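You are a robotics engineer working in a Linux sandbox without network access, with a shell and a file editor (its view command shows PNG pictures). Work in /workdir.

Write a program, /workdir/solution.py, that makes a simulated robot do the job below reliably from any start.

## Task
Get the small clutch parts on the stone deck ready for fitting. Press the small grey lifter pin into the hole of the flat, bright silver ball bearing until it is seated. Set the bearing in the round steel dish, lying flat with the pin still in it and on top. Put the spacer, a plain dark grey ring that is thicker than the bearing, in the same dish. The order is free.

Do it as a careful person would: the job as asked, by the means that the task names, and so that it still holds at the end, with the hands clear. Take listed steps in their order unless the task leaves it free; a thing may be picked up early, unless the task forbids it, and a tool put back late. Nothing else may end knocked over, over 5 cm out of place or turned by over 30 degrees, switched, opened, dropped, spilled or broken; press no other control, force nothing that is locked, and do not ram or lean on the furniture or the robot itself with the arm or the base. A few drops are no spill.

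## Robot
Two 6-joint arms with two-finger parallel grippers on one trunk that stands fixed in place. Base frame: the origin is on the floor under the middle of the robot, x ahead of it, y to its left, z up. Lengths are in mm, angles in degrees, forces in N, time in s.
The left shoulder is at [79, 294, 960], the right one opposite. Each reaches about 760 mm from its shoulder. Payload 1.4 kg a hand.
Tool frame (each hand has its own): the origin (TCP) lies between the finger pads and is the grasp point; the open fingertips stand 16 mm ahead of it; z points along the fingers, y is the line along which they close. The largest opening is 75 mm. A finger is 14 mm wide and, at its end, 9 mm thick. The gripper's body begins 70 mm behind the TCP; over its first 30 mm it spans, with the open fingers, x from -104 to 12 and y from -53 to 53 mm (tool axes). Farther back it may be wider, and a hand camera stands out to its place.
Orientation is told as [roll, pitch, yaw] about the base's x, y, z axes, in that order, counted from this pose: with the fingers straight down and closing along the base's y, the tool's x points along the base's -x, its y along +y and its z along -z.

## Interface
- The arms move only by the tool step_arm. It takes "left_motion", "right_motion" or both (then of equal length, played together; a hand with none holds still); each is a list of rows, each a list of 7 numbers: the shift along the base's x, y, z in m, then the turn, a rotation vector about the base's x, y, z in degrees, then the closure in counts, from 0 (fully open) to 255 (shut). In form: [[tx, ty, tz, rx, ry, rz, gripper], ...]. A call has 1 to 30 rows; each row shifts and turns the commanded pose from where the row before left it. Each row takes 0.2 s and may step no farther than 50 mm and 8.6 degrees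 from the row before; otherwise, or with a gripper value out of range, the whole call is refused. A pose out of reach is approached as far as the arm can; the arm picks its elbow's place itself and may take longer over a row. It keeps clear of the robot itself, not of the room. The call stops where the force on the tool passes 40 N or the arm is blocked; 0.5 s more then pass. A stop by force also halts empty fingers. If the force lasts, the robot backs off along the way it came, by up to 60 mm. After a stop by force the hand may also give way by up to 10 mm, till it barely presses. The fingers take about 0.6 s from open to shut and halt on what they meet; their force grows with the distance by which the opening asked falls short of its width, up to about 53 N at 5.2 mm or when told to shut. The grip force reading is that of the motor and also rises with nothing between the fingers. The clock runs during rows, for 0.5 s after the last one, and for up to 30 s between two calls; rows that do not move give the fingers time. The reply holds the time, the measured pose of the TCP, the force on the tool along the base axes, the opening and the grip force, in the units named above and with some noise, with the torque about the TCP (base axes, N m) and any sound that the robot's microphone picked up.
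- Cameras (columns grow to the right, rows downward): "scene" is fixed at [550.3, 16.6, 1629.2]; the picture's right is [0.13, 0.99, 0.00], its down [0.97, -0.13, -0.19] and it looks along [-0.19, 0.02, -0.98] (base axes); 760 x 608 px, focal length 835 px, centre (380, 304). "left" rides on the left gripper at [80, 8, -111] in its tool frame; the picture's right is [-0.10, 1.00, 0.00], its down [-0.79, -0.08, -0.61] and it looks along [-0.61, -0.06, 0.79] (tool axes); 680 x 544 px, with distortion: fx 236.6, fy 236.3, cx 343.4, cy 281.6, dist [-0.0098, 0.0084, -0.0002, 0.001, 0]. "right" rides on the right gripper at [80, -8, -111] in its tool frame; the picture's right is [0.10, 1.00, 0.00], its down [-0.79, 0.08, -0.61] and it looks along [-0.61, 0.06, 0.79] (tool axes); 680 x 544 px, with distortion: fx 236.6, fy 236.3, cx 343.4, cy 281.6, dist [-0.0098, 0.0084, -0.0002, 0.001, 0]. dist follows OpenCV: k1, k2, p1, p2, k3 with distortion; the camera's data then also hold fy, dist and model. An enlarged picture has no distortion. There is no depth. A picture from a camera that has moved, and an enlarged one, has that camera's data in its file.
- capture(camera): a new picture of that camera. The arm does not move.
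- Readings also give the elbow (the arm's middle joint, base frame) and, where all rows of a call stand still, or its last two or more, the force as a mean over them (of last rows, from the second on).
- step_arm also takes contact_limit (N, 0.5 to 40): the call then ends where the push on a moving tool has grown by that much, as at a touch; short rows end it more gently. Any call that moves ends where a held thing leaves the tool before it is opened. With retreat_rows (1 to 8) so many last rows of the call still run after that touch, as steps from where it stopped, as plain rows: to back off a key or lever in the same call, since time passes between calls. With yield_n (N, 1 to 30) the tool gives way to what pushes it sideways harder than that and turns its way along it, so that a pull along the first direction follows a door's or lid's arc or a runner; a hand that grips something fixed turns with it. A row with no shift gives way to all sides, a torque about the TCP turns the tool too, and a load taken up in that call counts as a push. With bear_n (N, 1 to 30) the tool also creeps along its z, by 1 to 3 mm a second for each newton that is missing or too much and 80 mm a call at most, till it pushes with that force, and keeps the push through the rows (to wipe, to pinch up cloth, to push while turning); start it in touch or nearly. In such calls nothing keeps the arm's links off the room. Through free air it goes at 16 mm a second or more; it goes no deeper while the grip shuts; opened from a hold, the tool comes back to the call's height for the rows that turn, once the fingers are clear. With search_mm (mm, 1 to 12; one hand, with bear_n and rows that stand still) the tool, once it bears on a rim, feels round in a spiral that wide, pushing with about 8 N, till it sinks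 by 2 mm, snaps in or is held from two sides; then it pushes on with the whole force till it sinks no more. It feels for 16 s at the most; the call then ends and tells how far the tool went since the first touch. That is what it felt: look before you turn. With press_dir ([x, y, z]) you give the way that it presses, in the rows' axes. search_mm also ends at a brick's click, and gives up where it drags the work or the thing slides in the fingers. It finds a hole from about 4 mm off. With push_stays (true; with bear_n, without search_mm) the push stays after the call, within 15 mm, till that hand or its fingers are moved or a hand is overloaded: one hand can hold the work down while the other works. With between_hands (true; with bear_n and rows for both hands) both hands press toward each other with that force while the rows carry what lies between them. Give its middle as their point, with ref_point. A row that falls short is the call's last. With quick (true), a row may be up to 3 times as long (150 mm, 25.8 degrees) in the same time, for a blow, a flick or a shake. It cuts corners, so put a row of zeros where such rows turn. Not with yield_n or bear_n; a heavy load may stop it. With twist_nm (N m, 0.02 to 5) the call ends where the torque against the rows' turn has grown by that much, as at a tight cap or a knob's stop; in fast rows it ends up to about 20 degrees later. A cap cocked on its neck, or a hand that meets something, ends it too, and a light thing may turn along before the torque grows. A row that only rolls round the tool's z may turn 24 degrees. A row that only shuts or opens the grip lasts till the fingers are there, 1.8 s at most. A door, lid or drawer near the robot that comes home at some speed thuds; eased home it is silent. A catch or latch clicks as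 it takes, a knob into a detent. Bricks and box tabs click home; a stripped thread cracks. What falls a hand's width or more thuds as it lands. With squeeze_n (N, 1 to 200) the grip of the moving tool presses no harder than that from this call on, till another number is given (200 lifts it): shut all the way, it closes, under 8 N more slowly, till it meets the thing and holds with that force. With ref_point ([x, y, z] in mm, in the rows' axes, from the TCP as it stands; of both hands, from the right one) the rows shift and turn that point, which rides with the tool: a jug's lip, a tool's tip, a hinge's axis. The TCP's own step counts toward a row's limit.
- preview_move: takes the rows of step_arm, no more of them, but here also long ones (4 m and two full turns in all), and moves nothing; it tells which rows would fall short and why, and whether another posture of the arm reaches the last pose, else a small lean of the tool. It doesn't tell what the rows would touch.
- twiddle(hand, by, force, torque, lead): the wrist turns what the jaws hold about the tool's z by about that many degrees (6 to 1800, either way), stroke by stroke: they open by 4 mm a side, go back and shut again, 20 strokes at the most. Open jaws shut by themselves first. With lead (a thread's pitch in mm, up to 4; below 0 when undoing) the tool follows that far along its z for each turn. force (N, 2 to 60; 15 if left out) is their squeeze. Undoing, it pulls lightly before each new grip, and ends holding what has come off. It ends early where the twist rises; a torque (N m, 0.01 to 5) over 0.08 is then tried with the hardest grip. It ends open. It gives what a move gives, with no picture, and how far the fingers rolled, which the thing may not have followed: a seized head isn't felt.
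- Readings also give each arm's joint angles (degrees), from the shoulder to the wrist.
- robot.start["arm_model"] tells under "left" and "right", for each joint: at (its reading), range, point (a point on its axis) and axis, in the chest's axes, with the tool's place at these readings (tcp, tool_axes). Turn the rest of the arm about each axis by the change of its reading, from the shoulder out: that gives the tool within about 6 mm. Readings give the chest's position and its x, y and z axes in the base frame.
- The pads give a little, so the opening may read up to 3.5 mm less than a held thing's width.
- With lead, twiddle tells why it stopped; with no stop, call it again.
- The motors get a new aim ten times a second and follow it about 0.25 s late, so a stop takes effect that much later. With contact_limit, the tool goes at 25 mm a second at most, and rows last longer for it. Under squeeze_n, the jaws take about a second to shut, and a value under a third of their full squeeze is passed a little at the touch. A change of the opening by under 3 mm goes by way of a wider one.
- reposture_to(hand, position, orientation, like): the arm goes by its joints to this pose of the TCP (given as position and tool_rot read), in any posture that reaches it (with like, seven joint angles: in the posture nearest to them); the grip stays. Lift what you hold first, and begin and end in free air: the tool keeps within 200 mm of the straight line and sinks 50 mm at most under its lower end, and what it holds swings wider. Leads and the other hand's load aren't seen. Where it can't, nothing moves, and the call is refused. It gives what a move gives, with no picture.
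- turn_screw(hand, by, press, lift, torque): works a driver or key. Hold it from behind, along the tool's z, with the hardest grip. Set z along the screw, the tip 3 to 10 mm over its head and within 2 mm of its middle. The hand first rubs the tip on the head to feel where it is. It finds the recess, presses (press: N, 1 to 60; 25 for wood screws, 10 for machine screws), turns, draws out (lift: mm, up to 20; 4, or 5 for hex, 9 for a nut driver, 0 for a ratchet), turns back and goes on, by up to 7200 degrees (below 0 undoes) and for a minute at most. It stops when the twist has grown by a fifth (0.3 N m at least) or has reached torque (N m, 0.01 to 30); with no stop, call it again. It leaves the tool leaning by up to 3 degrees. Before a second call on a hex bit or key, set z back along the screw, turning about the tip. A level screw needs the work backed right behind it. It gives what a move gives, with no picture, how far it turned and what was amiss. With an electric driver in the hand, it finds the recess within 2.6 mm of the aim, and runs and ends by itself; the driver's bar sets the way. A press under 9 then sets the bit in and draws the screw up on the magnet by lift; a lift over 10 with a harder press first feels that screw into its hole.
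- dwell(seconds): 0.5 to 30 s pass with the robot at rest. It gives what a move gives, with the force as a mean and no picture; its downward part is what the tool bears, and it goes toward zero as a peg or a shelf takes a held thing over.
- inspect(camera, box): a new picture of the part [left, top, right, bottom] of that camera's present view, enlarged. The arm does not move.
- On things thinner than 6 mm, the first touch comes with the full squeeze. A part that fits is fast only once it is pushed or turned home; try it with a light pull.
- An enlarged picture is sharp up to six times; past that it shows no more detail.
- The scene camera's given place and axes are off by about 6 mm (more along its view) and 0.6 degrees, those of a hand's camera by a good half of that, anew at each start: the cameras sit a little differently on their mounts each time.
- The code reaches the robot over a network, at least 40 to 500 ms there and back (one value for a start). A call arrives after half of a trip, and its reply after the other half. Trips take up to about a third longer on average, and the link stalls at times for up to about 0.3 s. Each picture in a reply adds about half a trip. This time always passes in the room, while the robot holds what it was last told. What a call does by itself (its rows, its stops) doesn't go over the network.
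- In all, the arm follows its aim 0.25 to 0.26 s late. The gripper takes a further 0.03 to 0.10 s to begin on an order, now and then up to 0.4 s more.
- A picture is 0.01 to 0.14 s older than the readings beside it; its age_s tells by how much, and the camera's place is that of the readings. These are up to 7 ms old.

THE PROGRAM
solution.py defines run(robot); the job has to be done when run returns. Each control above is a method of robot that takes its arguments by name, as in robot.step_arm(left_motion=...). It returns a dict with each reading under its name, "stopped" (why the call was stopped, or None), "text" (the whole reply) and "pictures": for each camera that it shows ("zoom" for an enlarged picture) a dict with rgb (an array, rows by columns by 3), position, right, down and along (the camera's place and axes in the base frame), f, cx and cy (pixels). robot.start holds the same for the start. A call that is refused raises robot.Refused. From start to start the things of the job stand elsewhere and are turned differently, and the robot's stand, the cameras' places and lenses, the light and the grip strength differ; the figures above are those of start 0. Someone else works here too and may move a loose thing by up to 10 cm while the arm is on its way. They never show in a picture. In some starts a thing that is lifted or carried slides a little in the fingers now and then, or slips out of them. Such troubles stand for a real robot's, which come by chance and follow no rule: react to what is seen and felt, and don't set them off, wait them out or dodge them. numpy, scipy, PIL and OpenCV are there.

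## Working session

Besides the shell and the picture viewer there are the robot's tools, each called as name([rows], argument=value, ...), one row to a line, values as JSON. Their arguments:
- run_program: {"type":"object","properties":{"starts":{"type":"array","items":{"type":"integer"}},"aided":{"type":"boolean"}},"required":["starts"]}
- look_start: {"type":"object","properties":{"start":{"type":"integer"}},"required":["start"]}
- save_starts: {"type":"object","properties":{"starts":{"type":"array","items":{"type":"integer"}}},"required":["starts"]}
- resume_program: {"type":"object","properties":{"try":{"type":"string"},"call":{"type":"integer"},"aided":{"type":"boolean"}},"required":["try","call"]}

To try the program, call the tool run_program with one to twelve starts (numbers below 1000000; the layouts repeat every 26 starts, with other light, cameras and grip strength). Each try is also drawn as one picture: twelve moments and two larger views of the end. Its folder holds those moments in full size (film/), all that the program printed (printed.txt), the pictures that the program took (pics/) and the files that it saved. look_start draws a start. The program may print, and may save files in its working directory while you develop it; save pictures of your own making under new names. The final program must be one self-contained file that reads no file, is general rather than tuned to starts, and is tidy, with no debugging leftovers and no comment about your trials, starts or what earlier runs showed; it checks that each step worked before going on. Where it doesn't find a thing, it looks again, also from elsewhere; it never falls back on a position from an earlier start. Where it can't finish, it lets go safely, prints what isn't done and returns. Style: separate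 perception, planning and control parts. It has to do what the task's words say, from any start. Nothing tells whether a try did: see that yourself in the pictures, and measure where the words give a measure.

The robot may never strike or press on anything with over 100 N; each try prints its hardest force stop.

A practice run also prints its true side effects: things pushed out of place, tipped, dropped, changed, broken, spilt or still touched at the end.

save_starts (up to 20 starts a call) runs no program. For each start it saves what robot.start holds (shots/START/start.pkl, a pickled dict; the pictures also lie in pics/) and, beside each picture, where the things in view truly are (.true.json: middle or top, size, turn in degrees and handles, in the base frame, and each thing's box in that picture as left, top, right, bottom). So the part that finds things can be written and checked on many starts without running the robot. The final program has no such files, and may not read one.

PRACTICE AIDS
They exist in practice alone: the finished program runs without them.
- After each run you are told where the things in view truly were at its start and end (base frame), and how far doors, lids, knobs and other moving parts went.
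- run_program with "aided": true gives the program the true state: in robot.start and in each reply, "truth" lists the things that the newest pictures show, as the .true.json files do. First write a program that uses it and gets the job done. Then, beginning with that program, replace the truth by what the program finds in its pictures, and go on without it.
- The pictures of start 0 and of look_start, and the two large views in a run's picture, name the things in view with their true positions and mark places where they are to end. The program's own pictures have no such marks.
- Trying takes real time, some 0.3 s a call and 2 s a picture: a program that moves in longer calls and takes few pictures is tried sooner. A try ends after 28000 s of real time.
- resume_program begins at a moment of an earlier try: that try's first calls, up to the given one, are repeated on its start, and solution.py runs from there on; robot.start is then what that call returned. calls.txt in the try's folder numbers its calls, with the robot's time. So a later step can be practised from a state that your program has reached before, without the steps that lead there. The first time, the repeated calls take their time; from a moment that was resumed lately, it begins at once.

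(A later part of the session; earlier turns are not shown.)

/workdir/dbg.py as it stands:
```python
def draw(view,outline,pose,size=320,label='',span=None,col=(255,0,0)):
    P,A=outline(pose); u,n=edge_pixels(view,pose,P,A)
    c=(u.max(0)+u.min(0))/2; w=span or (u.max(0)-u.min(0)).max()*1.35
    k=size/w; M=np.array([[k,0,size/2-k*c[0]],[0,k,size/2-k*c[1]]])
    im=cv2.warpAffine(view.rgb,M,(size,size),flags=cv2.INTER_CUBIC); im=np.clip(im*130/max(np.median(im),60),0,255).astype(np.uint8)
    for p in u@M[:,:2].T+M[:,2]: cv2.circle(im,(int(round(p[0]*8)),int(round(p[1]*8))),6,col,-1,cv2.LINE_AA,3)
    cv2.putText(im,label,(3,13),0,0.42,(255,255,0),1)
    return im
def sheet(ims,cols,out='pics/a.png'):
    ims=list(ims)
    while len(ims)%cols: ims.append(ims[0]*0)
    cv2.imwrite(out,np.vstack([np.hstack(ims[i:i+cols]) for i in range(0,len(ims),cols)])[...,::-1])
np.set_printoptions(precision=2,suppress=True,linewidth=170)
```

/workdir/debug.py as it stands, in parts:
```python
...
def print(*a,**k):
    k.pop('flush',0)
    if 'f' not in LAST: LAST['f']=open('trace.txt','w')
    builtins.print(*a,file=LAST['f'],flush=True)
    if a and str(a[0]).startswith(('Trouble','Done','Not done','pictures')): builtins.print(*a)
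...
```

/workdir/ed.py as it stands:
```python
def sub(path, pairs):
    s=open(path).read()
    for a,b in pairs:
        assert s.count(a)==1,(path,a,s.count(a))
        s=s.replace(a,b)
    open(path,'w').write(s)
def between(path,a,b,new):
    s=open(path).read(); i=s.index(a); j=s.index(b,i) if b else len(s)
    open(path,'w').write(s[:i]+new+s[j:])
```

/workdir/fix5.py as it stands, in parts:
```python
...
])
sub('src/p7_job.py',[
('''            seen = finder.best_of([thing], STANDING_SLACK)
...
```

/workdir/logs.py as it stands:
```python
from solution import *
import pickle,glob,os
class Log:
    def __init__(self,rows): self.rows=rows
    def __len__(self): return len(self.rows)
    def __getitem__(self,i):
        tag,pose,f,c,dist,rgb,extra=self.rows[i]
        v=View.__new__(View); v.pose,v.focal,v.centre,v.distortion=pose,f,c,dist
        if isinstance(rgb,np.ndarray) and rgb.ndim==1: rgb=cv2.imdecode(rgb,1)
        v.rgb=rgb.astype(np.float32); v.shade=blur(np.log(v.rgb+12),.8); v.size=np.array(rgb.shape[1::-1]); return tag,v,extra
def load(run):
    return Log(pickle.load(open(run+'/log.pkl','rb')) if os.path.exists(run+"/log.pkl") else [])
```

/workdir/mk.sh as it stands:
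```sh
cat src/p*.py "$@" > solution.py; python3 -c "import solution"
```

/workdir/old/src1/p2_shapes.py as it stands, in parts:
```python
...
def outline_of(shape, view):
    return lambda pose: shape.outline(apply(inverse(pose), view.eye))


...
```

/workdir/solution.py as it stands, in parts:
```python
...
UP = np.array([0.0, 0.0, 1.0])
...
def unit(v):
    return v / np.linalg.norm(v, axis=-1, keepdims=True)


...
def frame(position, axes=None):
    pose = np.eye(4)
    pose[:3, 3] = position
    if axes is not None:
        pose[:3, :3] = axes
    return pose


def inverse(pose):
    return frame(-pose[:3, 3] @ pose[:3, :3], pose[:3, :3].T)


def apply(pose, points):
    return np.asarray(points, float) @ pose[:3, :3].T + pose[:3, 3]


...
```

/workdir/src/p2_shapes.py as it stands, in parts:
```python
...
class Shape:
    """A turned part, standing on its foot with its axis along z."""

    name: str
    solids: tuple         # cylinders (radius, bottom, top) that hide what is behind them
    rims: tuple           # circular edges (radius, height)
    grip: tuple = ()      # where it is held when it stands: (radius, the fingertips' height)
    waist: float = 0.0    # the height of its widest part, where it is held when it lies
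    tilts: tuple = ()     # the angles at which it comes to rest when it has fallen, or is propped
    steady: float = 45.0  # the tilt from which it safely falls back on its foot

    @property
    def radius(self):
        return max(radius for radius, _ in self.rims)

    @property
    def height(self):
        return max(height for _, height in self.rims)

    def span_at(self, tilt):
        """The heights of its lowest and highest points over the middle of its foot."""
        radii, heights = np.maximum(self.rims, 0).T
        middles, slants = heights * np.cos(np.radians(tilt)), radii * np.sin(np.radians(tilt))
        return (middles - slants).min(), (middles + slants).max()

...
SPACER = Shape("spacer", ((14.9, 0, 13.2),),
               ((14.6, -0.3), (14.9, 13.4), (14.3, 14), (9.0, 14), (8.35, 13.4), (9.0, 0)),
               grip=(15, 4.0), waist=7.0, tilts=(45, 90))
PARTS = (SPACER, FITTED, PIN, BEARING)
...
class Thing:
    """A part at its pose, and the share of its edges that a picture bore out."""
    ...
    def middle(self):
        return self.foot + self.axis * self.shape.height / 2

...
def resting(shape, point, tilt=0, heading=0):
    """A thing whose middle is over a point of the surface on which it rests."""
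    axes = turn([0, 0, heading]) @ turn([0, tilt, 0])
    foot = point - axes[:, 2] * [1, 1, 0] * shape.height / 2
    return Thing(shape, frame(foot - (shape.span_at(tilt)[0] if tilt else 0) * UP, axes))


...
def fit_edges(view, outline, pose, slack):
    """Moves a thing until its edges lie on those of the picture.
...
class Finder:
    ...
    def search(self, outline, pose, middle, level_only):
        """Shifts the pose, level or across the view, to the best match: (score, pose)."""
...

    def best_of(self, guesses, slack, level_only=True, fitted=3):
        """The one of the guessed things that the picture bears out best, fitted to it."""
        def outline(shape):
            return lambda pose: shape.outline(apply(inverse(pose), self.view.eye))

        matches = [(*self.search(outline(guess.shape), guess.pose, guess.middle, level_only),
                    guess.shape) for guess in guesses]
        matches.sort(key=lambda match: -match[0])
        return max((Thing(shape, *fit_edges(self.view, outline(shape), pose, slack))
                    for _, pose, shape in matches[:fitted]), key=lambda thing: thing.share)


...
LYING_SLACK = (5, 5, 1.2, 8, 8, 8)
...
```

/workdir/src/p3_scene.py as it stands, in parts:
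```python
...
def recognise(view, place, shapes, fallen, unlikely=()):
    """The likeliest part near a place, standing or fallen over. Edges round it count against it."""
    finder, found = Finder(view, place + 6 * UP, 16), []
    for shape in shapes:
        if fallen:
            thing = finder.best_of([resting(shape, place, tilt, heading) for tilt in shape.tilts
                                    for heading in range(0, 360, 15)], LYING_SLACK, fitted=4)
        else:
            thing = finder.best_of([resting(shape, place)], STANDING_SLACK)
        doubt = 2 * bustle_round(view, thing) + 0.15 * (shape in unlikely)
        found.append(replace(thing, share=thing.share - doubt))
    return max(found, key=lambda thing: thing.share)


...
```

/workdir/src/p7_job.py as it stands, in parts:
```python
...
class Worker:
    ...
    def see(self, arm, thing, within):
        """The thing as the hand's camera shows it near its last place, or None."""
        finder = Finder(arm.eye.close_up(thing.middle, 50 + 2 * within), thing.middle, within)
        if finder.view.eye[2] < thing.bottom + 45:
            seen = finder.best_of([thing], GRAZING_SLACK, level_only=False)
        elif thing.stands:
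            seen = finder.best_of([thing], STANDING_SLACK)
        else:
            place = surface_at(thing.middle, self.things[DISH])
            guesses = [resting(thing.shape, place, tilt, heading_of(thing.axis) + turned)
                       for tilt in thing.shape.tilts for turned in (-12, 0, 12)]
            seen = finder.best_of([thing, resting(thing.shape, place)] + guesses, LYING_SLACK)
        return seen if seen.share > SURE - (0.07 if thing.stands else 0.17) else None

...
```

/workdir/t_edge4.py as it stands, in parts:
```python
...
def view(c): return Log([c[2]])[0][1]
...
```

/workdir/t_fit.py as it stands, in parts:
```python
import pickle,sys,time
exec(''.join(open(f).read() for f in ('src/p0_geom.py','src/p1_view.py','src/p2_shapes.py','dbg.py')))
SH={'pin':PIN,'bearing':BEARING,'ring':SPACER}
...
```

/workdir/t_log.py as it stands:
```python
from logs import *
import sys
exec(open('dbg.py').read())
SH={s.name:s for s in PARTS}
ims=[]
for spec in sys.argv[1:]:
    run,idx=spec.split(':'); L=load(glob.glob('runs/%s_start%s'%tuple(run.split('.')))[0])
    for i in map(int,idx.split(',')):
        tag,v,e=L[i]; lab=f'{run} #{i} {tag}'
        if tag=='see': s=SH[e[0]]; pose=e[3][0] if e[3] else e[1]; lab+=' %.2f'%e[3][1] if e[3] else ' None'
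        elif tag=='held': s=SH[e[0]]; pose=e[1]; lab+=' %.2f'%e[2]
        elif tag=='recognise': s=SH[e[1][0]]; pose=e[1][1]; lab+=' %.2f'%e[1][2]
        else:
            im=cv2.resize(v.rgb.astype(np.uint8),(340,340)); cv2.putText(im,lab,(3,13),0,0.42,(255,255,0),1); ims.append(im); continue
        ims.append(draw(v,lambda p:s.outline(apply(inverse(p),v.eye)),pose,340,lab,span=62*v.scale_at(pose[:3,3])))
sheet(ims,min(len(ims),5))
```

View /workdir/pics/p.png

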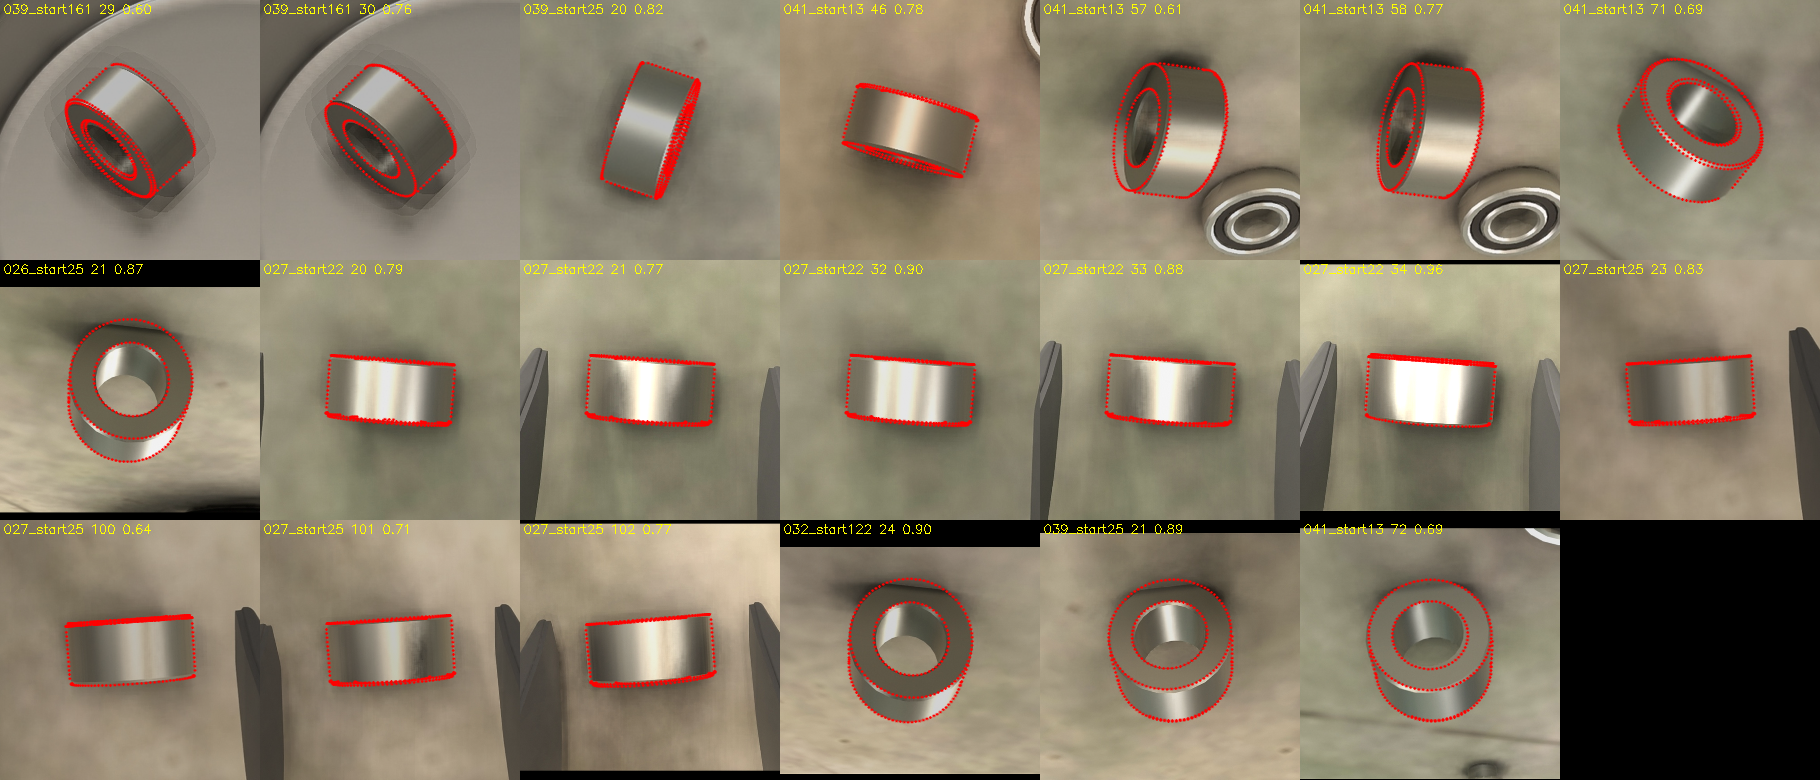

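```bash
cd /workdir && python3 - <<'E'
import re,pickle
from logs import *
P,N=pickle.load(open('edge_set.pkl','rb'))
sh={(c[0],c[1]):c[5] for c in N}
R=[]
for l in open('/workdir/n.txt'):
    w=l.split(); s=sh[(w[0],int(w[1]))]
    m=re.search(r'base ([\d.]+) low ([\d.]+) slid ([\d.]+) more ([\d.]+) bustle ([\d.]+)',l); a=list(map(float,m.groups()))
    if s<0.3: R.append((a[2]-2*a[4],l.strip()))
print(len(R))
for r in sorted(R)[::-1][:10]: print('%.2f'%r[0],r[1])
E
grep -n "recognise.*True" runs/041_start8/trace.txt | awk '{print $0}' | grep -E "s0\.(3[3-9]|[4-9])" | head -30
```

```text
50
0.45 036_start141 13 spacer eye 1679 base 0.56 low 0.56 slid 0.57 more 0.56 bustle 0.06 z 735.1 t46 2.3s
0.44 036_start141 2 spacer eye 1679 base 0.56 low 0.56 slid 0.56 more 0.56 bustle 0.06 z 735.1 t46 2.1s
0.44 038_start163 53 spacer eye 1655 base 0.43 low 0.44 slid 0.50 more 0.50 bustle 0.03 z 732.5 t94 2.0s
0.42 036_start139 21 bearing with the pin eye 1754 base 0.52 low 0.53 slid 0.56 more 0.53 bustle 0.07 z 732.5 t93 2.6s
0.37 036_start140 24 bearing eye 1757 base 0.45 low 0.45 slid 0.45 more 0.45 bustle 0.04 z 749.1 t47 2.5s
0.35 038_start156 2 bearing eye 1712 base 0.52 low 0.52 slid 0.55 more 0.52 bustle 0.10 z 733.0 t89 2.1s
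0.35 037_start144 39 bearing with the pin eye 1983 base 0.33 low 0.42 slid 0.45 more 0.42 bustle 0.05 z 732.8 t91 2.3s
0.34 036_start139 6 bearing with the pin eye 1754 base 0.51 low 0.49 slid 0.54 more 0.49 bustle 0.10 z 733.3 t87 2.7s
0.32 039_start120 17 bearing with the pin eye 1592 base 0.36 low 0.34 slid 0.34 more 0.34 bustle 0.01 z 733.1 t88 1.9s
0.31 039_start155 2 pin eye 1640 base 0.51 low 0.49 slid 0.49 more 0.49 bustle 0.09 z 733.3 t87 2.3s
78: 183.6    recognise [641.5  60.7 720. ] True -> <spacer [632.4  60.2 734.8] t90 s0.36> #32
92: 206.4    recognise [638.3  52.2 720. ] True -> <spacer [630.9  59.4 734.7] t90 s0.45> #44
244: 469.6    recognise [641.5  60.7 720. ] True -> <spacer [646.1  63.1 734.9] t90 s0.38> #153
267: 494.4    recognise [638.4  51.3 720. ] True -> <spacer [630.7  59.4 734.8] t90 s0.49> #174
280: 524.7    recognise [505.6  90.8 734. ] True -> <spacer [518.1  89.  744.4] t44 s0.33> #185
382: 661.8    recognise [641.5  60.7 720. ] True -> <spacer [646.1  63.1 734.9] t90 s0.37> #276
404: 688.7    recognise [637.2  50.1 720. ] True -> <spacer [631.1  60.  734.7] t90 s0.41> #296
419: 720.5    recognise [505.8  90.9 734. ] True -> <spacer [518.4  89.2 744.5] t44 s0.34> #309
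520: 859.1    recognise [641.5  60.7 720. ] True -> <spacer [632.5  60.1 734.8] t89 s0.41> #399
542: 884.1    recognise [638.3  51.2 720. ] True -> <spacer [631.   59.6 734.6] t90 s0.43> #419
557: 913.2    recognise [506.6  91.7 734. ] True -> <spacer [518.7  89.  744.3] t45 s0.33> #432
574: 939.5    recognise [529.9  91.6 734. ] True -> <spacer [512.7  56.1 744.4] t47 s0.34> #447
655:1050.2    recognise [641.5  60.7 720. ] True -> <spacer [632.5  60.1 734.8] t90 s0.36> #519
677:1075.3    recognise [638.3  50.2 720. ] True -> <spacer [630.7  59.8 734.8] t90 s0.41> #539
710:1132.1    recognise [529.8  92.5 734. ] True -> <spacer [512.3  55.4 744.4] t45 s0.34> #568
792:1238.2    recognise [641.5  60.7 720. ] True -> <spacer [632.5  60.1 734.8] t90 s0.39> #641
814:1262.8    recognise [637.2  50.1 720. ] True -> <spacer [630.4  59.7 734.7] t91 s0.33> #661
```

```bash
cd /workdir && export OMP_NUM_THREADS=1 OPENBLAS_NUM_THREADS=1 && python3 t_log.py 036.141:13 038.163:53,36 036.139:21 036.140:24 038.156:2 037.144:39 037.143:57
```

```text
(no output)
```

View /workdir/pics/a.png

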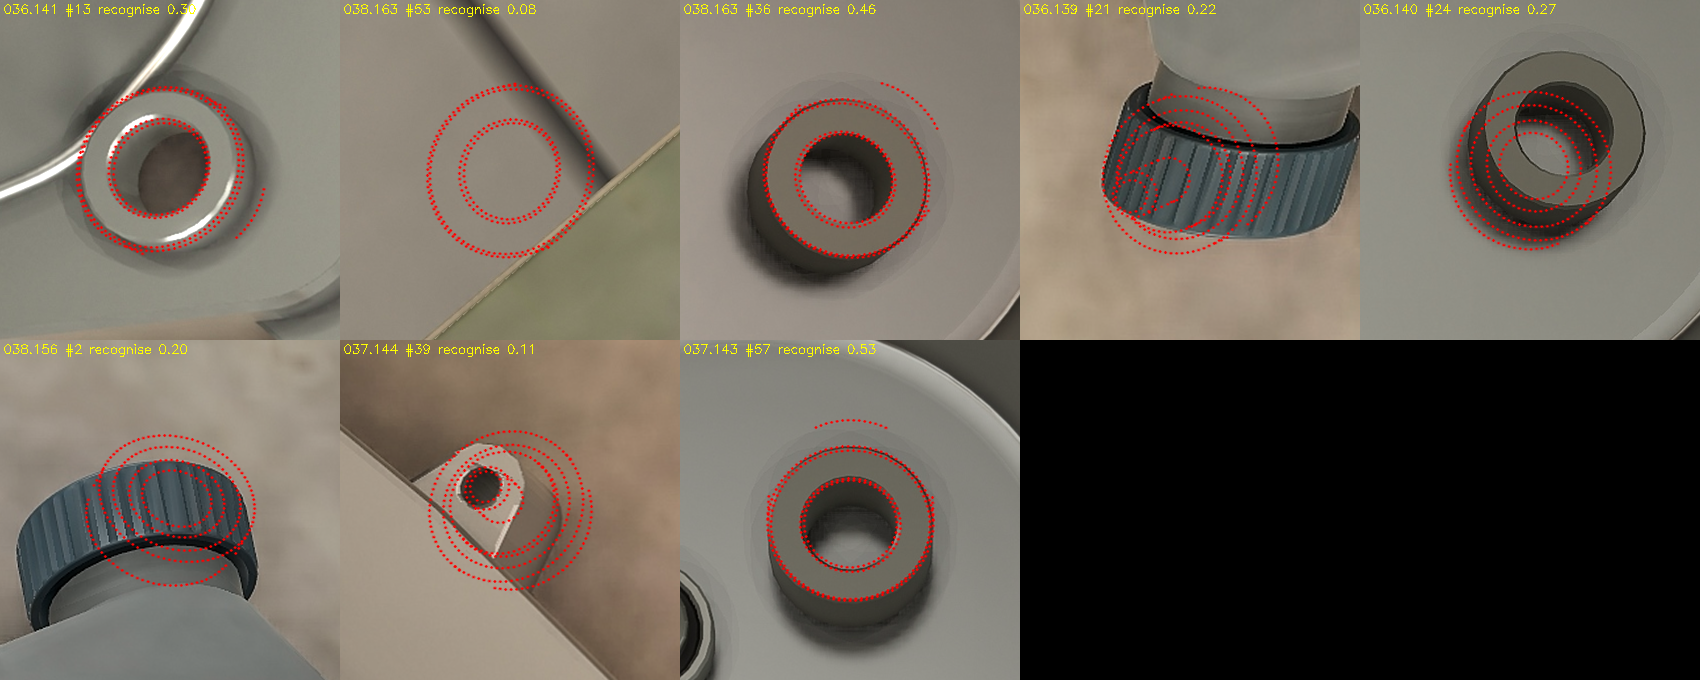

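```bash
cd /workdir && export OMP_NUM_THREADS=1 OPENBLAS_NUM_THREADS=1 && cp -r src old/src_041 && python3 - <<'E'
from ed import sub
sub('src/p2_shapes.py',[
('''    steady: float = 45.0  # the tilt from which it safely falls back on its foot
''','''    steady: float = 45.0  # the tilt from which it safely falls back on its foot
    sinks: float = 0.0    # how much lower it lies than its outline would have it
'''),
('grip=(15, 4.0), waist=7.0, tilts=(45, 90))','grip=(15, 4.0), waist=7.0, tilts=(45, 90), sinks=2.0)'),
('''    return Thing(shape, frame(foot - (shape.span_at(tilt)[0] if tilt else 0) * UP, axes))
''','''    lowest = shape.span_at(tilt)[0] + shape.sinks if tilt else 0
    return Thing(shape, frame(foot - lowest * UP, axes))
'''),
('''    def best_of(self, guesses, slack, level_only=True, fitted=3):
        """The one of the guessed things that the picture bears out best, fitted to it."""
        def outline(shape):
            return lambda pose: shape.outline(apply(inverse(pose), self.view.eye))

        matches = [(*self.search(outline(guess.shape), guess.pose, guess.middle, level_only),
                    guess.shape) for guess in guesses]
        matches.sort(key=lambda match: -match[0])
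        return max((Thing(shape, *fit_edges(self.view, outline(shape), pose, slack))
                    for _, pose, shape in matches[:fitted]), key=lambda thing: thing.share)
''','''    def outline_of(self, shape):
        return lambda pose: shape.outline(apply(inverse(pose), self.view.eye))

    def best_fit(self, starts, slack):
        """The thing that the picture bears out best, of those fitted from (pose, shape)."""
        return max((Thing(shape, *fit_edges(self.view, self.outline_of(shape), pose, slack))
                    for pose, shape in starts), key=lambda thing: thing.share)

    def best_of(self, guesses, slack, level_only=True, fitted=3):
        """The one of the guessed things that the picture bears out best, fitted to it."""
        matches = [(*self.search(self.outline_of(thing.shape), thing.pose, thing.middle, level_only),
                    thing.shape) for thing in guesses]
        matches.sort(key=lambda match: -match[0])
        return self.best_fit([match[1:] for match in matches[:fitted]], slack)

    def best_lying(self, guesses):
        """The gleam along a lying part can pass for its side, so it is also fitted from beside."""
        thing = self.best_of(guesses, LYING_SLACK, fitted=4)
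        if thing.stands:
            return thing
        side = unit(np.cross(thing.axis, UP))
        starts = [(frame(mm * side) @ thing.pose, thing.shape) for mm in (-6, -4, -2, 2, 4, 6)]
        other = self.best_fit(starts, LYING_SLACK)
        return other if other.share > thing.share + 0.03 else thing
''')])
sub('src/p3_scene.py',[('''            thing = finder.best_of([resting(shape, place, tilt, heading) for tilt in shape.tilts
                                    for heading in range(0, 360, 15)], LYING_SLACK, fitted=4)
''','''            thing = finder.best_lying([resting(shape, place, tilt, heading) for tilt in shape.tilts
                                       for heading in range(0, 360, 15)])
''')])
sub('src/p7_job.py',[('''            seen = finder.best_of([thing, resting(thing.shape, place)] + guesses, LYING_SLACK)
''','''            seen = finder.best_lying([thing, resting(thing.shape, place)] + guesses)
''')])
E
sh mk.sh; awk 'length>100' solution.py
cat > t_edge5.py <<'E'
from logs import *
P,N=pickle.load(open('edge_set.pkl','rb'))
for c in P:
    v=Log([c[2]])[0][1]; t=recognise(v,c[3],[SPACER],True); print(c[0],c[1],'%.2f'%t.share,t.middle.round(1),'%.0f'%t.tilt)
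E
python3 t_edge5.py; grep -n "see .*<\(pin\|bearing\)[^>]* t\([3-9][0-9]\|1[0-9][0-9]\) " runs/0[34]*/trace.txt | cut -c1-170 | head -40
```

```text
        matches = [(*self.search(self.outline_of(thing.shape), thing.pose, thing.middle, level_only),
039_start161 29 0.56 [508.6 247.2 746.8] 91
039_start161 30 0.68 [508.9 247.  747. ] 89
039_start25 20 0.82 [536.2  17.1 732.7] 92
041_start13 46 0.78 [547.4  10.6 733.2] 88
041_start13 57 0.45 [547.9  11.  732.7] 90
041_start13 58 0.61 [548.5  11.5 732.1] 90
041_start13 71 0.69 [548.   10.3 732.6] 88
026_start25 21 0.87 [532.  -23.8 732.6] 89
027_start22 20 0.79 [ 507.8 -274.2  732.3] 89
027_start22 21 0.76 [ 507.9 -274.2  731.7] 89
027_start22 32 0.87 [ 507.8 -274.2  731.7] 89
027_start22 33 0.88 [ 507.7 -274.1  731.3] 89
027_start22 34 0.86 [ 508.2 -274.3  729.1] 91
027_start25 23 0.78 [448.6 221.  732.5] 89
027_start25 100 0.44 [448.5 220.6 732.6] 90
027_start25 101 0.71 [448.4 220.8 731.5] 90
027_start25 102 0.70 [448.1 221.2 731.2] 90
032_start122 24 0.89 [590.8 -59.3 732.8] 89
039_start25 21 0.89 [536.4  16.5 732.7] 89
041_start13 72 0.67 [548.5   8.1 731.5] 90
```

```bash
cd /workdir && export OMP_NUM_THREADS=1 OPENBLAS_NUM_THREADS=1 && python3 - <<'E'
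from ed import sub
sub('src/p2_shapes.py',[
('''        matches = [(*self.search(self.outline_of(thing.shape), thing.pose, thing.middle, level_only),
                    thing.shape) for thing in guesses]
''','''        matches = [(*self.search(self.outline_of(one.shape), one.pose, one.middle, level_only),
                    one.shape) for one in guesses]
'''),
('for mm in (-6, -4, -2, 2, 4, 6)]','for mm in range(-6, 7, 2)]')])
E
sh mk.sh; awk 'length>100' solution.py; python3 t_edge5.py | sort -k3 -n | head -5;  grep -n "True -> <\(pin\|bearing\)" runs/0*/trace.txt | grep -E "s0\.[4-9]" | cut -c1-170 | head -40
```

```text
041_start13 57 0.47 [548.6  10.3 732.1] 95
039_start161 29 0.56 [508.6 247.2 746.8] 91
041_start13 58 0.61 [548.5  11.5 732.1] 90
027_start25 100 0.64 [448.5 220.6 732.2] 90
041_start13 72 0.67 [548.5   8.1 731.5] 90
runs/041_start1/trace.txt:112: 321.2    recognise [ 536.6 -185.6  720. ] True -> <pin [ 530.4 -190.1  725. ] t61 s0.48> #46
```

```bash
cd /workdir && sed -n 95,150p runs/041_start1/trace.txt | cut -c1-190; grep -ln "<pin[^>]* t\([3-9][0-9]\|1[0-9][0-9]\) " runs/0*/trace.txt; python3 t_log.py 041.1:46
```

```text
 304.1          miss [ 0.1 -0.2  2.8] sag [ 2 -3  1 -7  2  2] elbow 65 F [-1.6, 0.7, 1.2]
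 306.2          miss [ 0.8 -0.1 -1.3] sag [ 2 -1  1 -9  3  2] elbow 65 F [-1.1, 0.2, 1.2]
 306.2       fix None z 106 front 416
 309.8          miss [ 0.5 -0.4  1.9] sag [ 2 -3  2 -8  3  2] elbow 66 F [-1.1, 0.0, 0.8]
 311.8       open_to left 44 gap 44.4 at [591.3 173.2 755.1] corner z 18.2
 315.0 survey 
 321.2    find_dish  -> <dish [570. 173. 720.] t0 s0.74> 
 321.2    recognise [594.9 171.  734. ] False -> <spacer [593.8 172.6 733.8] t0 s0.86> #36
 321.2    recognise [539.6  16.1 720. ] False -> <bearing [538.   16.  719.9] t0 s0.89> #37
 321.2    recognise [ 769.1 -105.1  720. ] False -> <bearing with t [ 767.9 -105.9  720. ] t0 s0.24> #38
 321.2    recognise [ 536.6 -185.6  720. ] False -> <pin [ 534.1 -185.6  720. ] t0 s0.52> #39
 321.2    recognise [390.6   6.2 720. ] False -> <pin [389.4   7.2 720. ] t0 s0.27> #40
 321.2    recognise [ 789.  -199.5  720. ] False -> <pin [ 789.9 -204.2  720. ] t0 s0.15> #41
 321.2    recognise [ 686.7 -365.4  720. ] False -> <pin [ 691.6 -352.8  720. ] t0 s0.08> #42
 321.2    recognise [379.6 -63.4 720. ] False -> <pin [384.8 -47.2 720. ] t0 s0.00> #43
 321.2    recognise [ 710.5 -303.8  720. ] False -> <spacer [ 697.3 -308.9  720. ] t0 s0.07> #44
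 321.2    recognise [399.5  35.  720. ] False -> <pin [408.6  48.  720. ] t0 s0.08> #45
 321.2    recognise [ 536.6 -185.6  720. ] True -> <pin [ 530.4 -190.1  725. ] t61 s0.48> #46
pictures 67 real 367
runs/021_start54/trace.txt
runs/021_start58/trace.txt
runs/021_start63/trace.txt
runs/022_start65/trace.txt
runs/023_start18/trace.txt
runs/023_start19/trace.txt
runs/023_start21/trace.txt
runs/023_start22/trace.txt
runs/023_start23/trace.txt
runs/023_start24/trace.txt
runs/024_start21/trace.txt
runs/030_start116/trace.txt
runs/036_start133/trace.txt
runs/041_start1/trace.txt
```

View /workdir/pics/a.png

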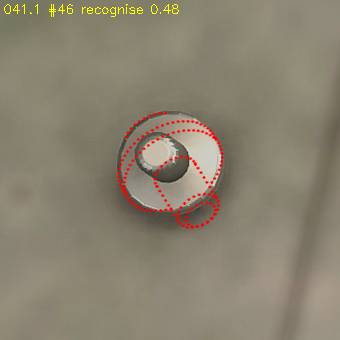

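```bash
cd /workdir && export OMP_NUM_THREADS=1 OPENBLAS_NUM_THREADS=1 && python3 - <<'E'
from ed import sub
sub('src/p2_shapes.py',[
('''        """The gleam along a lying part can pass for its side, so it is also fitted from beside."""
        thing = self.best_of(guesses, LYING_SLACK, fitted=4)
        if thing.stands:
''','''        """The gleam on a lying spacer can pass for its side, so that is also fitted from beside."""
        thing = self.best_of(guesses, LYING_SLACK, fitted=4)
        if thing.stands or thing.shape is not SPACER:
''')])
E
sh mk.sh; awk 'length>100' solution.py; python3 t_edge5.py | sort -k3 -n | head -3; sh mk.sh debug.py
```

```text
041_start13 57 0.47 [548.6  10.3 732.1] 95
039_start161 29 0.56 [508.6 247.2 746.8] 91
041_start13 58 0.61 [548.5  11.5 732.1] 90
```

run_program(starts=[165,166,167,168,169,170,171,172,173,174,175,176])

```text
start 165: the program ran to its end; ended at 316 s after 152 calls; force stops 0; side effects: none; picture: runs/042_start165/film.png
truly, at the start (base frame, mm): clutch release bearing middle [581.0, -138.0, 724.0], turned -8.0 degrees; steel parts dish middle [534.0, 123.0, 741.0], turned -73.0 degrees; spacer ring middle [653.0, -112.0, 727.0], turned 150.0 degrees; rag middle [490.0, -689.0, 727.0]; clutch lifter pin middle [540.0, -130.0, 731.0], turned -90.0 degrees; driver chuck middle [544.0, -780.0, 870.0], turned to 0.0 degrees (shut 0.0, open 360.0)
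truly, at the end (base frame, mm): clutch release bearing middle [534.0, 99.0, 738.0], turned 18.0 degrees; steel parts dish middle [534.0, 123.0, 741.0], turned -73.0 degrees; spacer ring middle [519.0, 140.0, 741.0], turned 163.0 degrees; clutch lifter pin middle [534.0, 99.0, 746.0], turned -62.0 degrees; rag middle [490.0, -689.0, 727.0]
truly, parts that move: driver chuck turns from 0 (shut) to 360 (open) degrees: 0 at the start, 0 to 0 on the way, 0 at the end
Done: the bearing with its pin, and the spacer, are in the dish.
pictures 66 real 613

start 166: the program ran to its end; ended at 254 s after 134 calls; force stops 0; side effects: none; picture: runs/042_start166/film.png
truly, at the start (base frame, mm): clutch release bearing middle [511.0, -179.0, 724.0], turned 30.0 degrees; steel parts dish middle [590.0, 119.0, 741.0], turned -71.0 degrees; spacer ring middle [535.0, -77.0, 727.0], turned -47.0 degrees; rag middle [540.0, -739.0, 727.0]; driver chuck middle [594.0, -830.0, 870.0], turned to 0.0 degrees (shut 0.0, open 360.0); driver trigger middle [568.0, -874.0, 831.0], slid to -0.0 (shut 0.0, open 7.0)
truly, at the end (base frame, mm): clutch release bearing middle [569.0, 131.0, 738.0], turned 63.0 degrees; steel parts dish middle [590.0, 119.0, 741.0], turned -71.0 degrees; spacer ring middle [613.0, 120.0, 741.0], turned -17.0 degrees; clutch lifter pin middle [569.0, 131.0, 746.0], turned -53.0 degrees
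truly, parts that move: driver chuck turns from 0 (shut) to 360 (open) degrees: 0 at the start, 0 to 0 on the way, 0 at the end; driver trigger slides from 0 (shut) to 7 (open) mm: -0 at the start, -0 to -0 on the way, -0 at the end
Done: the bearing with its pin, and the spacer, are in the dish.
pictures 55 real 513

start 167: the program ran to its end; ended at 328 s after 195 calls; force stops 0; side effects: none; picture: runs/042_start167/film.png
truly, at the start (base frame, mm): clutch release bearing middle [434.0, -138.0, 724.0], turned 147.0 degrees; steel parts dish middle [488.0, 148.0, 741.0], turned -95.0 degrees; spacer ring middle [578.0, -191.0, 727.0], turned 174.0 degrees; clutch lifter pin middle [490.0, -180.0, 731.0], turned -90.0 degrees; oil bottle middle [732.0, 198.0, 748.0], turned 2.0 degrees
truly, at the end (base frame, mm): clutch release bearing middle [502.0, 168.0, 738.0], turned -179.0 degrees; steel parts dish middle [488.0, 148.0, 741.0], turned -95.0 degrees; spacer ring middle [481.0, 131.0, 741.0], turned -135.0 degrees; clutch lifter pin middle [502.0, 168.0, 746.0], turned -40.0 degrees; low stool middle [714.0, -425.0, 800.0], turned -90.0 degrees
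Trouble: the right arm was stopped: stopped in row 12 (right hand): the held thing left the tool; the commanded pose is now the measured one.
Done: the bearing with its pin, and the spacer, are in the dish.
pictures 108 real 678

start 168: the program ran to its end; ended at 238 s after 135 calls; force stops 0; side effects: none; picture: runs/042_start168/film.png
truly, at the start (base frame, mm): clutch release bearing middle [473.0, -5.0, 724.0], turned 12.0 degrees; steel parts dish middle [489.0, 239.0, 741.0], turned -89.0 degrees; spacer ring middle [671.0, 93.0, 727.0], turned 176.0 degrees; clutch lifter pin middle [540.0, -130.0, 731.0], turned -90.0 degrees
truly, at the end (base frame, mm): clutch release bearing middle [468.0, 250.0, 738.0], turned 41.0 degrees; steel parts dish middle [489.0, 239.0, 741.0], turned -89.0 degrees; spacer ring middle [515.0, 239.0, 741.0], turned 172.0 degrees; clutch lifter pin middle [468.0, 250.0, 746.0], turned -44.0 degrees; rag middle [490.0, -689.0, 727.0]; low stool middle [764.0, -375.0, 800.0], turned -90.0 degrees
Done: the bearing with its pin, and the spacer, are in the dish.
pictures 57 real 489

start 169: the program ran to its end; ended at 299 s after 151 calls; force stops 0; side effects: none; picture: runs/042_start169/film.png
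truly, at the start (base frame, mm): clutch release bearing middle [562.0, 54.0, 724.0], turned 126.0 degrees; steel parts dish middle [555.0, 233.0, 741.0], turned -10.0 degrees; spacer ring middle [603.0, -24.0, 727.0], turned -39.0 degrees; clutch lifter pin middle [590.0, -80.0, 731.0], turned -90.0 degrees
truly, at the end (base frame, mm): clutch release bearing middle [532.0, 245.0, 738.0], turned 149.0 degrees; steel parts dish middle [555.0, 233.0, 741.0], turned -10.0 degrees; spacer ring middle [579.0, 233.0, 741.0], turned -5.0 degrees; clutch lifter pin middle [532.0, 245.0, 746.0], turned -54.0 degrees; rag middle [540.0, -639.0, 727.0]
Done: the bearing with its pin, and the spacer, are in the dish.
pictures 60 real 549

start 170: the program ran to its end; ended at 406 s after 180 calls; force stops 0; side effects: none; picture: runs/042_start170/film.png
truly, at the start (base frame, mm): clutch release bearing middle [560.0, 77.0, 724.0], turned -107.0 degrees; steel parts dish middle [487.0, 266.0, 741.0], turned -103.0 degrees; spacer ring middle [600.0, -124.0, 727.0], turned 141.0 degrees; clutch lifter pin middle [540.0, -130.0, 731.0], turned -90.0 degrees
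truly, at the end (base frame, mm): clutch release bearing middle [468.0, 278.0, 738.0], turned -84.0 degrees; steel parts dish middle [487.0, 266.0, 741.0], turned -103.0 degrees; spacer ring middle [514.0, 267.0, 741.0], turned 176.0 degrees; clutch lifter pin middle [468.0, 278.0, 746.0], turned -52.0 degrees; rag middle [490.0, -689.0, 727.0]; low stool middle [764.0, -375.0, 800.0], turned -90.0 degrees
Trouble: the right arm was stopped: stopped in row 13 (right hand): the held thing left the tool; the commanded pose is now the measured one.
Done: the bearing with its pin, and the spacer, are in the dish.
pictures 83 real 738

start 171: the program ran to its end; ended at 228 s after 129 calls; force stops 0; side effects: none; picture: runs/042_start171/film.png
truly, at the start (base frame, mm): clutch release bearing middle [434.0, -171.0, 724.0], turned -51.0 degrees; steel parts dish middle [459.0, 288.0, 741.0], turned -8.0 degrees; spacer ring middle [416.0, 4.0, 727.0], turned 160.0 degrees; rag middle [440.0, -689.0, 727.0]; clutch lifter pin middle [490.0, -130.0, 731.0], turned -90.0 degrees; driver chuck middle [494.0, -780.0, 870.0], turned to 0.0 degrees (shut 0.0, open 360.0); low stool middle [714.0, -375.0, 800.0], turned -90.0 degrees; oil bottle middle [732.0, 248.0, 748.0], turned 2.0 degrees
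truly, at the end (base frame, mm): clutch release bearing middle [438.0, 300.0, 738.0], turned 5.0 degrees; steel parts dish middle [459.0, 288.0, 741.0], turned -8.0 degrees; spacer ring middle [483.0, 289.0, 741.0], turned -162.0 degrees; clutch lifter pin middle [438.0, 300.0, 746.0], turned -35.0 degrees; low stool middle [714.0, -375.0, 800.0], turned -90.0 degrees; rag middle [440.0, -689.0, 727.0]
truly, parts that move: driver chuck turns from 0 (shut) to 360 (open) degrees: 0 at the start, 0 to 0 on the way, 0 at the end
Done: the bearing with its pin, and the spacer, are in the dish.
pictures 55 real 455

start 172: the program ran to its end; ended at 321 s after 153 calls; force stops 0; side effects: none; picture: runs/042_start172/film.png
truly, at the start (base frame, mm): clutch release bearing middle [446.0, -157.0, 724.0], turned 35.0 degrees; steel parts dish middle [502.0, 114.0, 741.0], turned 60.0 degrees; spacer ring middle [507.0, -106.0, 727.0], turned -100.0 degrees; oil bottle middle [732.0, 198.0, 748.0], turned 2.0 degrees; rag middle [440.0, -739.0, 727.0]; clutch lifter pin middle [490.0, -180.0, 731.0], turned -90.0 degrees
truly, at the end (base frame, mm): clutch release bearing middle [492.0, 93.0, 738.0], turned 66.0 degrees; steel parts dish middle [502.0, 114.0, 741.0], turned 60.0 degrees; spacer ring middle [490.0, 136.0, 741.0], turned -65.0 degrees; clutch lifter pin middle [492.0, 93.0, 746.0], turned -55.0 degrees; low stool middle [714.0, -425.0, 800.0], turned -90.0 degrees
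Trouble: the spacer is not where it was.
Done: the bearing with its pin, and the spacer, are in the dish.
pictures 65 real 604

start 173: the program ran to its end; ended at 243 s after 133 calls; force stops 0; side effects: none; picture: runs/042_start173/film.png
truly, at the start (base frame, mm): clutch release bearing middle [473.0, -49.0, 724.0], turned 78.0 degrees; steel parts dish middle [561.0, 154.0, 741.0], turned 33.0 degrees; spacer ring middle [648.0, -13.0, 727.0], turned -96.0 degrees; rag middle [490.0, -639.0, 727.0]; clutch lifter pin middle [540.0, -80.0, 731.0], turned -90.0 degrees; 9 mm T-wrench middle [686.0, -615.0, 727.0], turned 155.0 degrees
truly, at the end (base frame, mm): clutch release bearing middle [587.0, 154.0, 738.0], turned 106.0 degrees; steel parts dish middle [561.0, 154.0, 741.0], turned 33.0 degrees; spacer ring middle [541.0, 143.0, 741.0], turned -76.0 degrees; clutch lifter pin middle [587.0, 154.0, 746.0], turned -57.0 degrees; rag middle [490.0, -639.0, 727.0]; low stool middle [764.0, -325.0, 800.0], turned -90.0 degrees; driver chuck middle [544.0, -730.0, 870.0], turned to 0.0 degrees (shut 0.0, open 360.0)
truly, parts that move: driver chuck turns from 0 (shut) to 360 (open) degrees: 0 at the start, 0 to 0 on the way, 0 at the end
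Done: the bearing with its pin, and the spacer, are in the dish.
pictures 55 real 481

start 174: the program ran to its end; ended at 278 s after 140 calls; force stops 0; side effects: none; picture: runs/042_start174/film.png
truly, at the start (base frame, mm): clutch release bearing middle [494.0, -151.0, 724.0], turned -104.0 degrees; steel parts dish middle [521.0, 217.0, 741.0], turned -127.0 degrees; spacer ring middle [570.0, 13.0, 727.0], turned -140.0 degrees; rag middle [490.0, -689.0, 727.0]; clutch lifter pin middle [540.0, -130.0, 731.0], turned -90.0 degrees; driver chuck middle [544.0, -780.0, 870.0], turned to 0.0 degrees (shut 0.0, open 360.0)
truly, at the end (base frame, mm): clutch release bearing middle [499.0, 217.0, 738.0], turned -62.0 degrees; steel parts dish middle [521.0, 217.0, 741.0], turned -127.0 degrees; spacer ring middle [545.0, 220.0, 741.0], turned -129.0 degrees; clutch lifter pin middle [499.0, 217.0, 746.0], turned -48.0 degrees; rag middle [490.0, -689.0, 727.0]
truly, parts that move: driver chuck turns from 0 (shut) to 360 (open) degrees: 0 at the start, 0 to 0 on the way, 0 at the end
Done: the bearing with its pin, and the spacer, are in the dish.
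pictures 58 real 514

start 175: the program ran to its end; ended at 262 s after 131 calls; force stops 0; side effects: none; picture: runs/042_start175/film.png
truly, at the start (base frame, mm): clutch release bearing middle [409.0, -135.0, 724.0], turned 126.0 degrees; steel parts dish middle [563.0, 144.0, 741.0], turned -178.0 degrees; spacer ring middle [583.0, -159.0, 727.0], turned 163.0 degrees; clutch lifter pin middle [490.0, -180.0, 731.0], turned -90.0 degrees
truly, at the end (base frame, mm): clutch release bearing middle [578.0, 163.0, 738.0], turned 162.0 degrees; steel parts dish middle [563.0, 144.0, 741.0], turned -178.0 degrees; spacer ring middle [544.0, 133.0, 741.0], turned -138.0 degrees; clutch lifter pin middle [578.0, 163.0, 746.0], turned -43.0 degrees; low stool middle [714.0, -425.0, 800.0], turned -90.0 degrees
Done: the bearing with its pin, and the spacer, are in the dish.
pictures 60 real 532

start 176: the program ran to its end; ended at 402 s after 177 calls; force stops 0; side effects: none; picture: runs/042_start176/film.png
truly, at the start (base frame, mm): clutch release bearing middle [684.0, -135.0, 724.0], turned -33.0 degrees; steel parts dish middle [631.0, 112.0, 741.0], turned 170.0 degrees; spacer ring middle [643.0, -4.0, 727.0], turned 165.0 degrees; rag middle [540.0, -739.0, 727.0]
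truly, at the end (base frame, mm): clutch release bearing middle [614.0, 84.0, 738.0], turned -4.0 degrees; steel parts dish middle [631.0, 112.0, 741.0], turned 170.0 degrees; spacer ring middle [610.0, 126.0, 741.0], turned 163.0 degrees; clutch lifter pin middle [614.0, 84.0, 746.0], turned -60.0 degrees
Done: the bearing with its pin, and the spacer, are in the dish.
pictures 72 real 783
```

```bash
cd /workdir; cat brief.py | head -30; python3 brief.py 042 2>&1 | cut -c1-200 | head -150
```

```text
import re,glob,sys,numpy as np
for f in sorted(glob.glob(f'runs/{sys.argv[1]}_*/trace.txt')):
    T=open(f).read(); L=T.split('\n')
    el=[int(x) for x in re.findall(r'elbow (\d+)',T)]
    dishes=[tuple(map(float,m.split()[:2])) for m in re.findall(r'find_dish  -> <dish \[(.*?)\] t0 s0.[5-9]',T)]
    sh=re.findall(r'shut (\w)\w+ gap ([\d.]+).*corner z ([-\d.]+)',T)
    print(f[5:-10],'elbow>=',min(el),'dish drift %.0f'%np.linalg.norm(np.subtract(dishes[-1],dishes[0])),'nofix',T.count('fix None'),'calF',len(re.findall('calibrate_mount.*False',T)),'work_in',''.join(x[0] for x in re.findall(r'work_in .*-> (\w+)',T)),'shuts',' '.join(f'{a}{b}@{c}' for a,b,c in sh))
042_start165 elbow>= 56 dish drift 0 nofix 1 calF 0 work_in T shuts r25.0@3.7 r6.2@11.7 l6.3@13.4
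042_start166 elbow>= 51 dish drift 0 nofix 1 calF 0 work_in T shuts l25.0@2.1 r6.7@11.4 l6.1@10.6
042_start167 elbow>= 52 dish drift 1 nofix 0 calF 0 work_in T shuts r28.2@4.3 r24.5@4.9 r6.3@13.3 l6.5@13.5
042_start168 elbow>= 50 dish drift 0 nofix 1 calF 0 work_in T shuts l24.9@4.1 r6.3@11.3 l6.4@11.9
042_start169 elbow>= 42 dish drift 0 nofix 1 calF 0 work_in T shuts l25.0@5.4 r6.6@12.4 l6.3@12.2
042_start170 elbow>= 52 dish drift 0 nofix 1 calF 0 work_in T shuts r25.0@4.2 l25.1@3.4 r5.8@12.1 l6.4@13.2
042_start171 elbow>= 75 dish drift 0 nofix 0 calF 0 work_in T shuts l28.3@4.9 r5.9@13.5 l6.0@13.4
042_start172 elbow>= 52 dish drift 0 nofix 0 calF 0 work_in T shuts l28.0@4.0 r6.8@11.5 l6.5@12.7
042_start173 elbow>= 48 dish drift 0 nofix 0 calF 0 work_in T shuts r25.2@3.8 r6.5@11.9 l6.6@13.5
042_start174 elbow>= 60 dish drift 0 nofix 1 calF 0 work_in T shuts l25.0@4.4 r6.0@12.6 l6.2@14.0
042_start175 elbow>= 49 dish drift 0 nofix 1 calF 0 work_in T shuts r28.0@2.2 r6.0@12.4 l6.3@14.5
042_start176 elbow>= 51 dish drift 0 nofix 0 calF 0 work_in T shuts r25.1@3.3 l24.7@3.9 r6.5@12.7 l6.0@12.6
```

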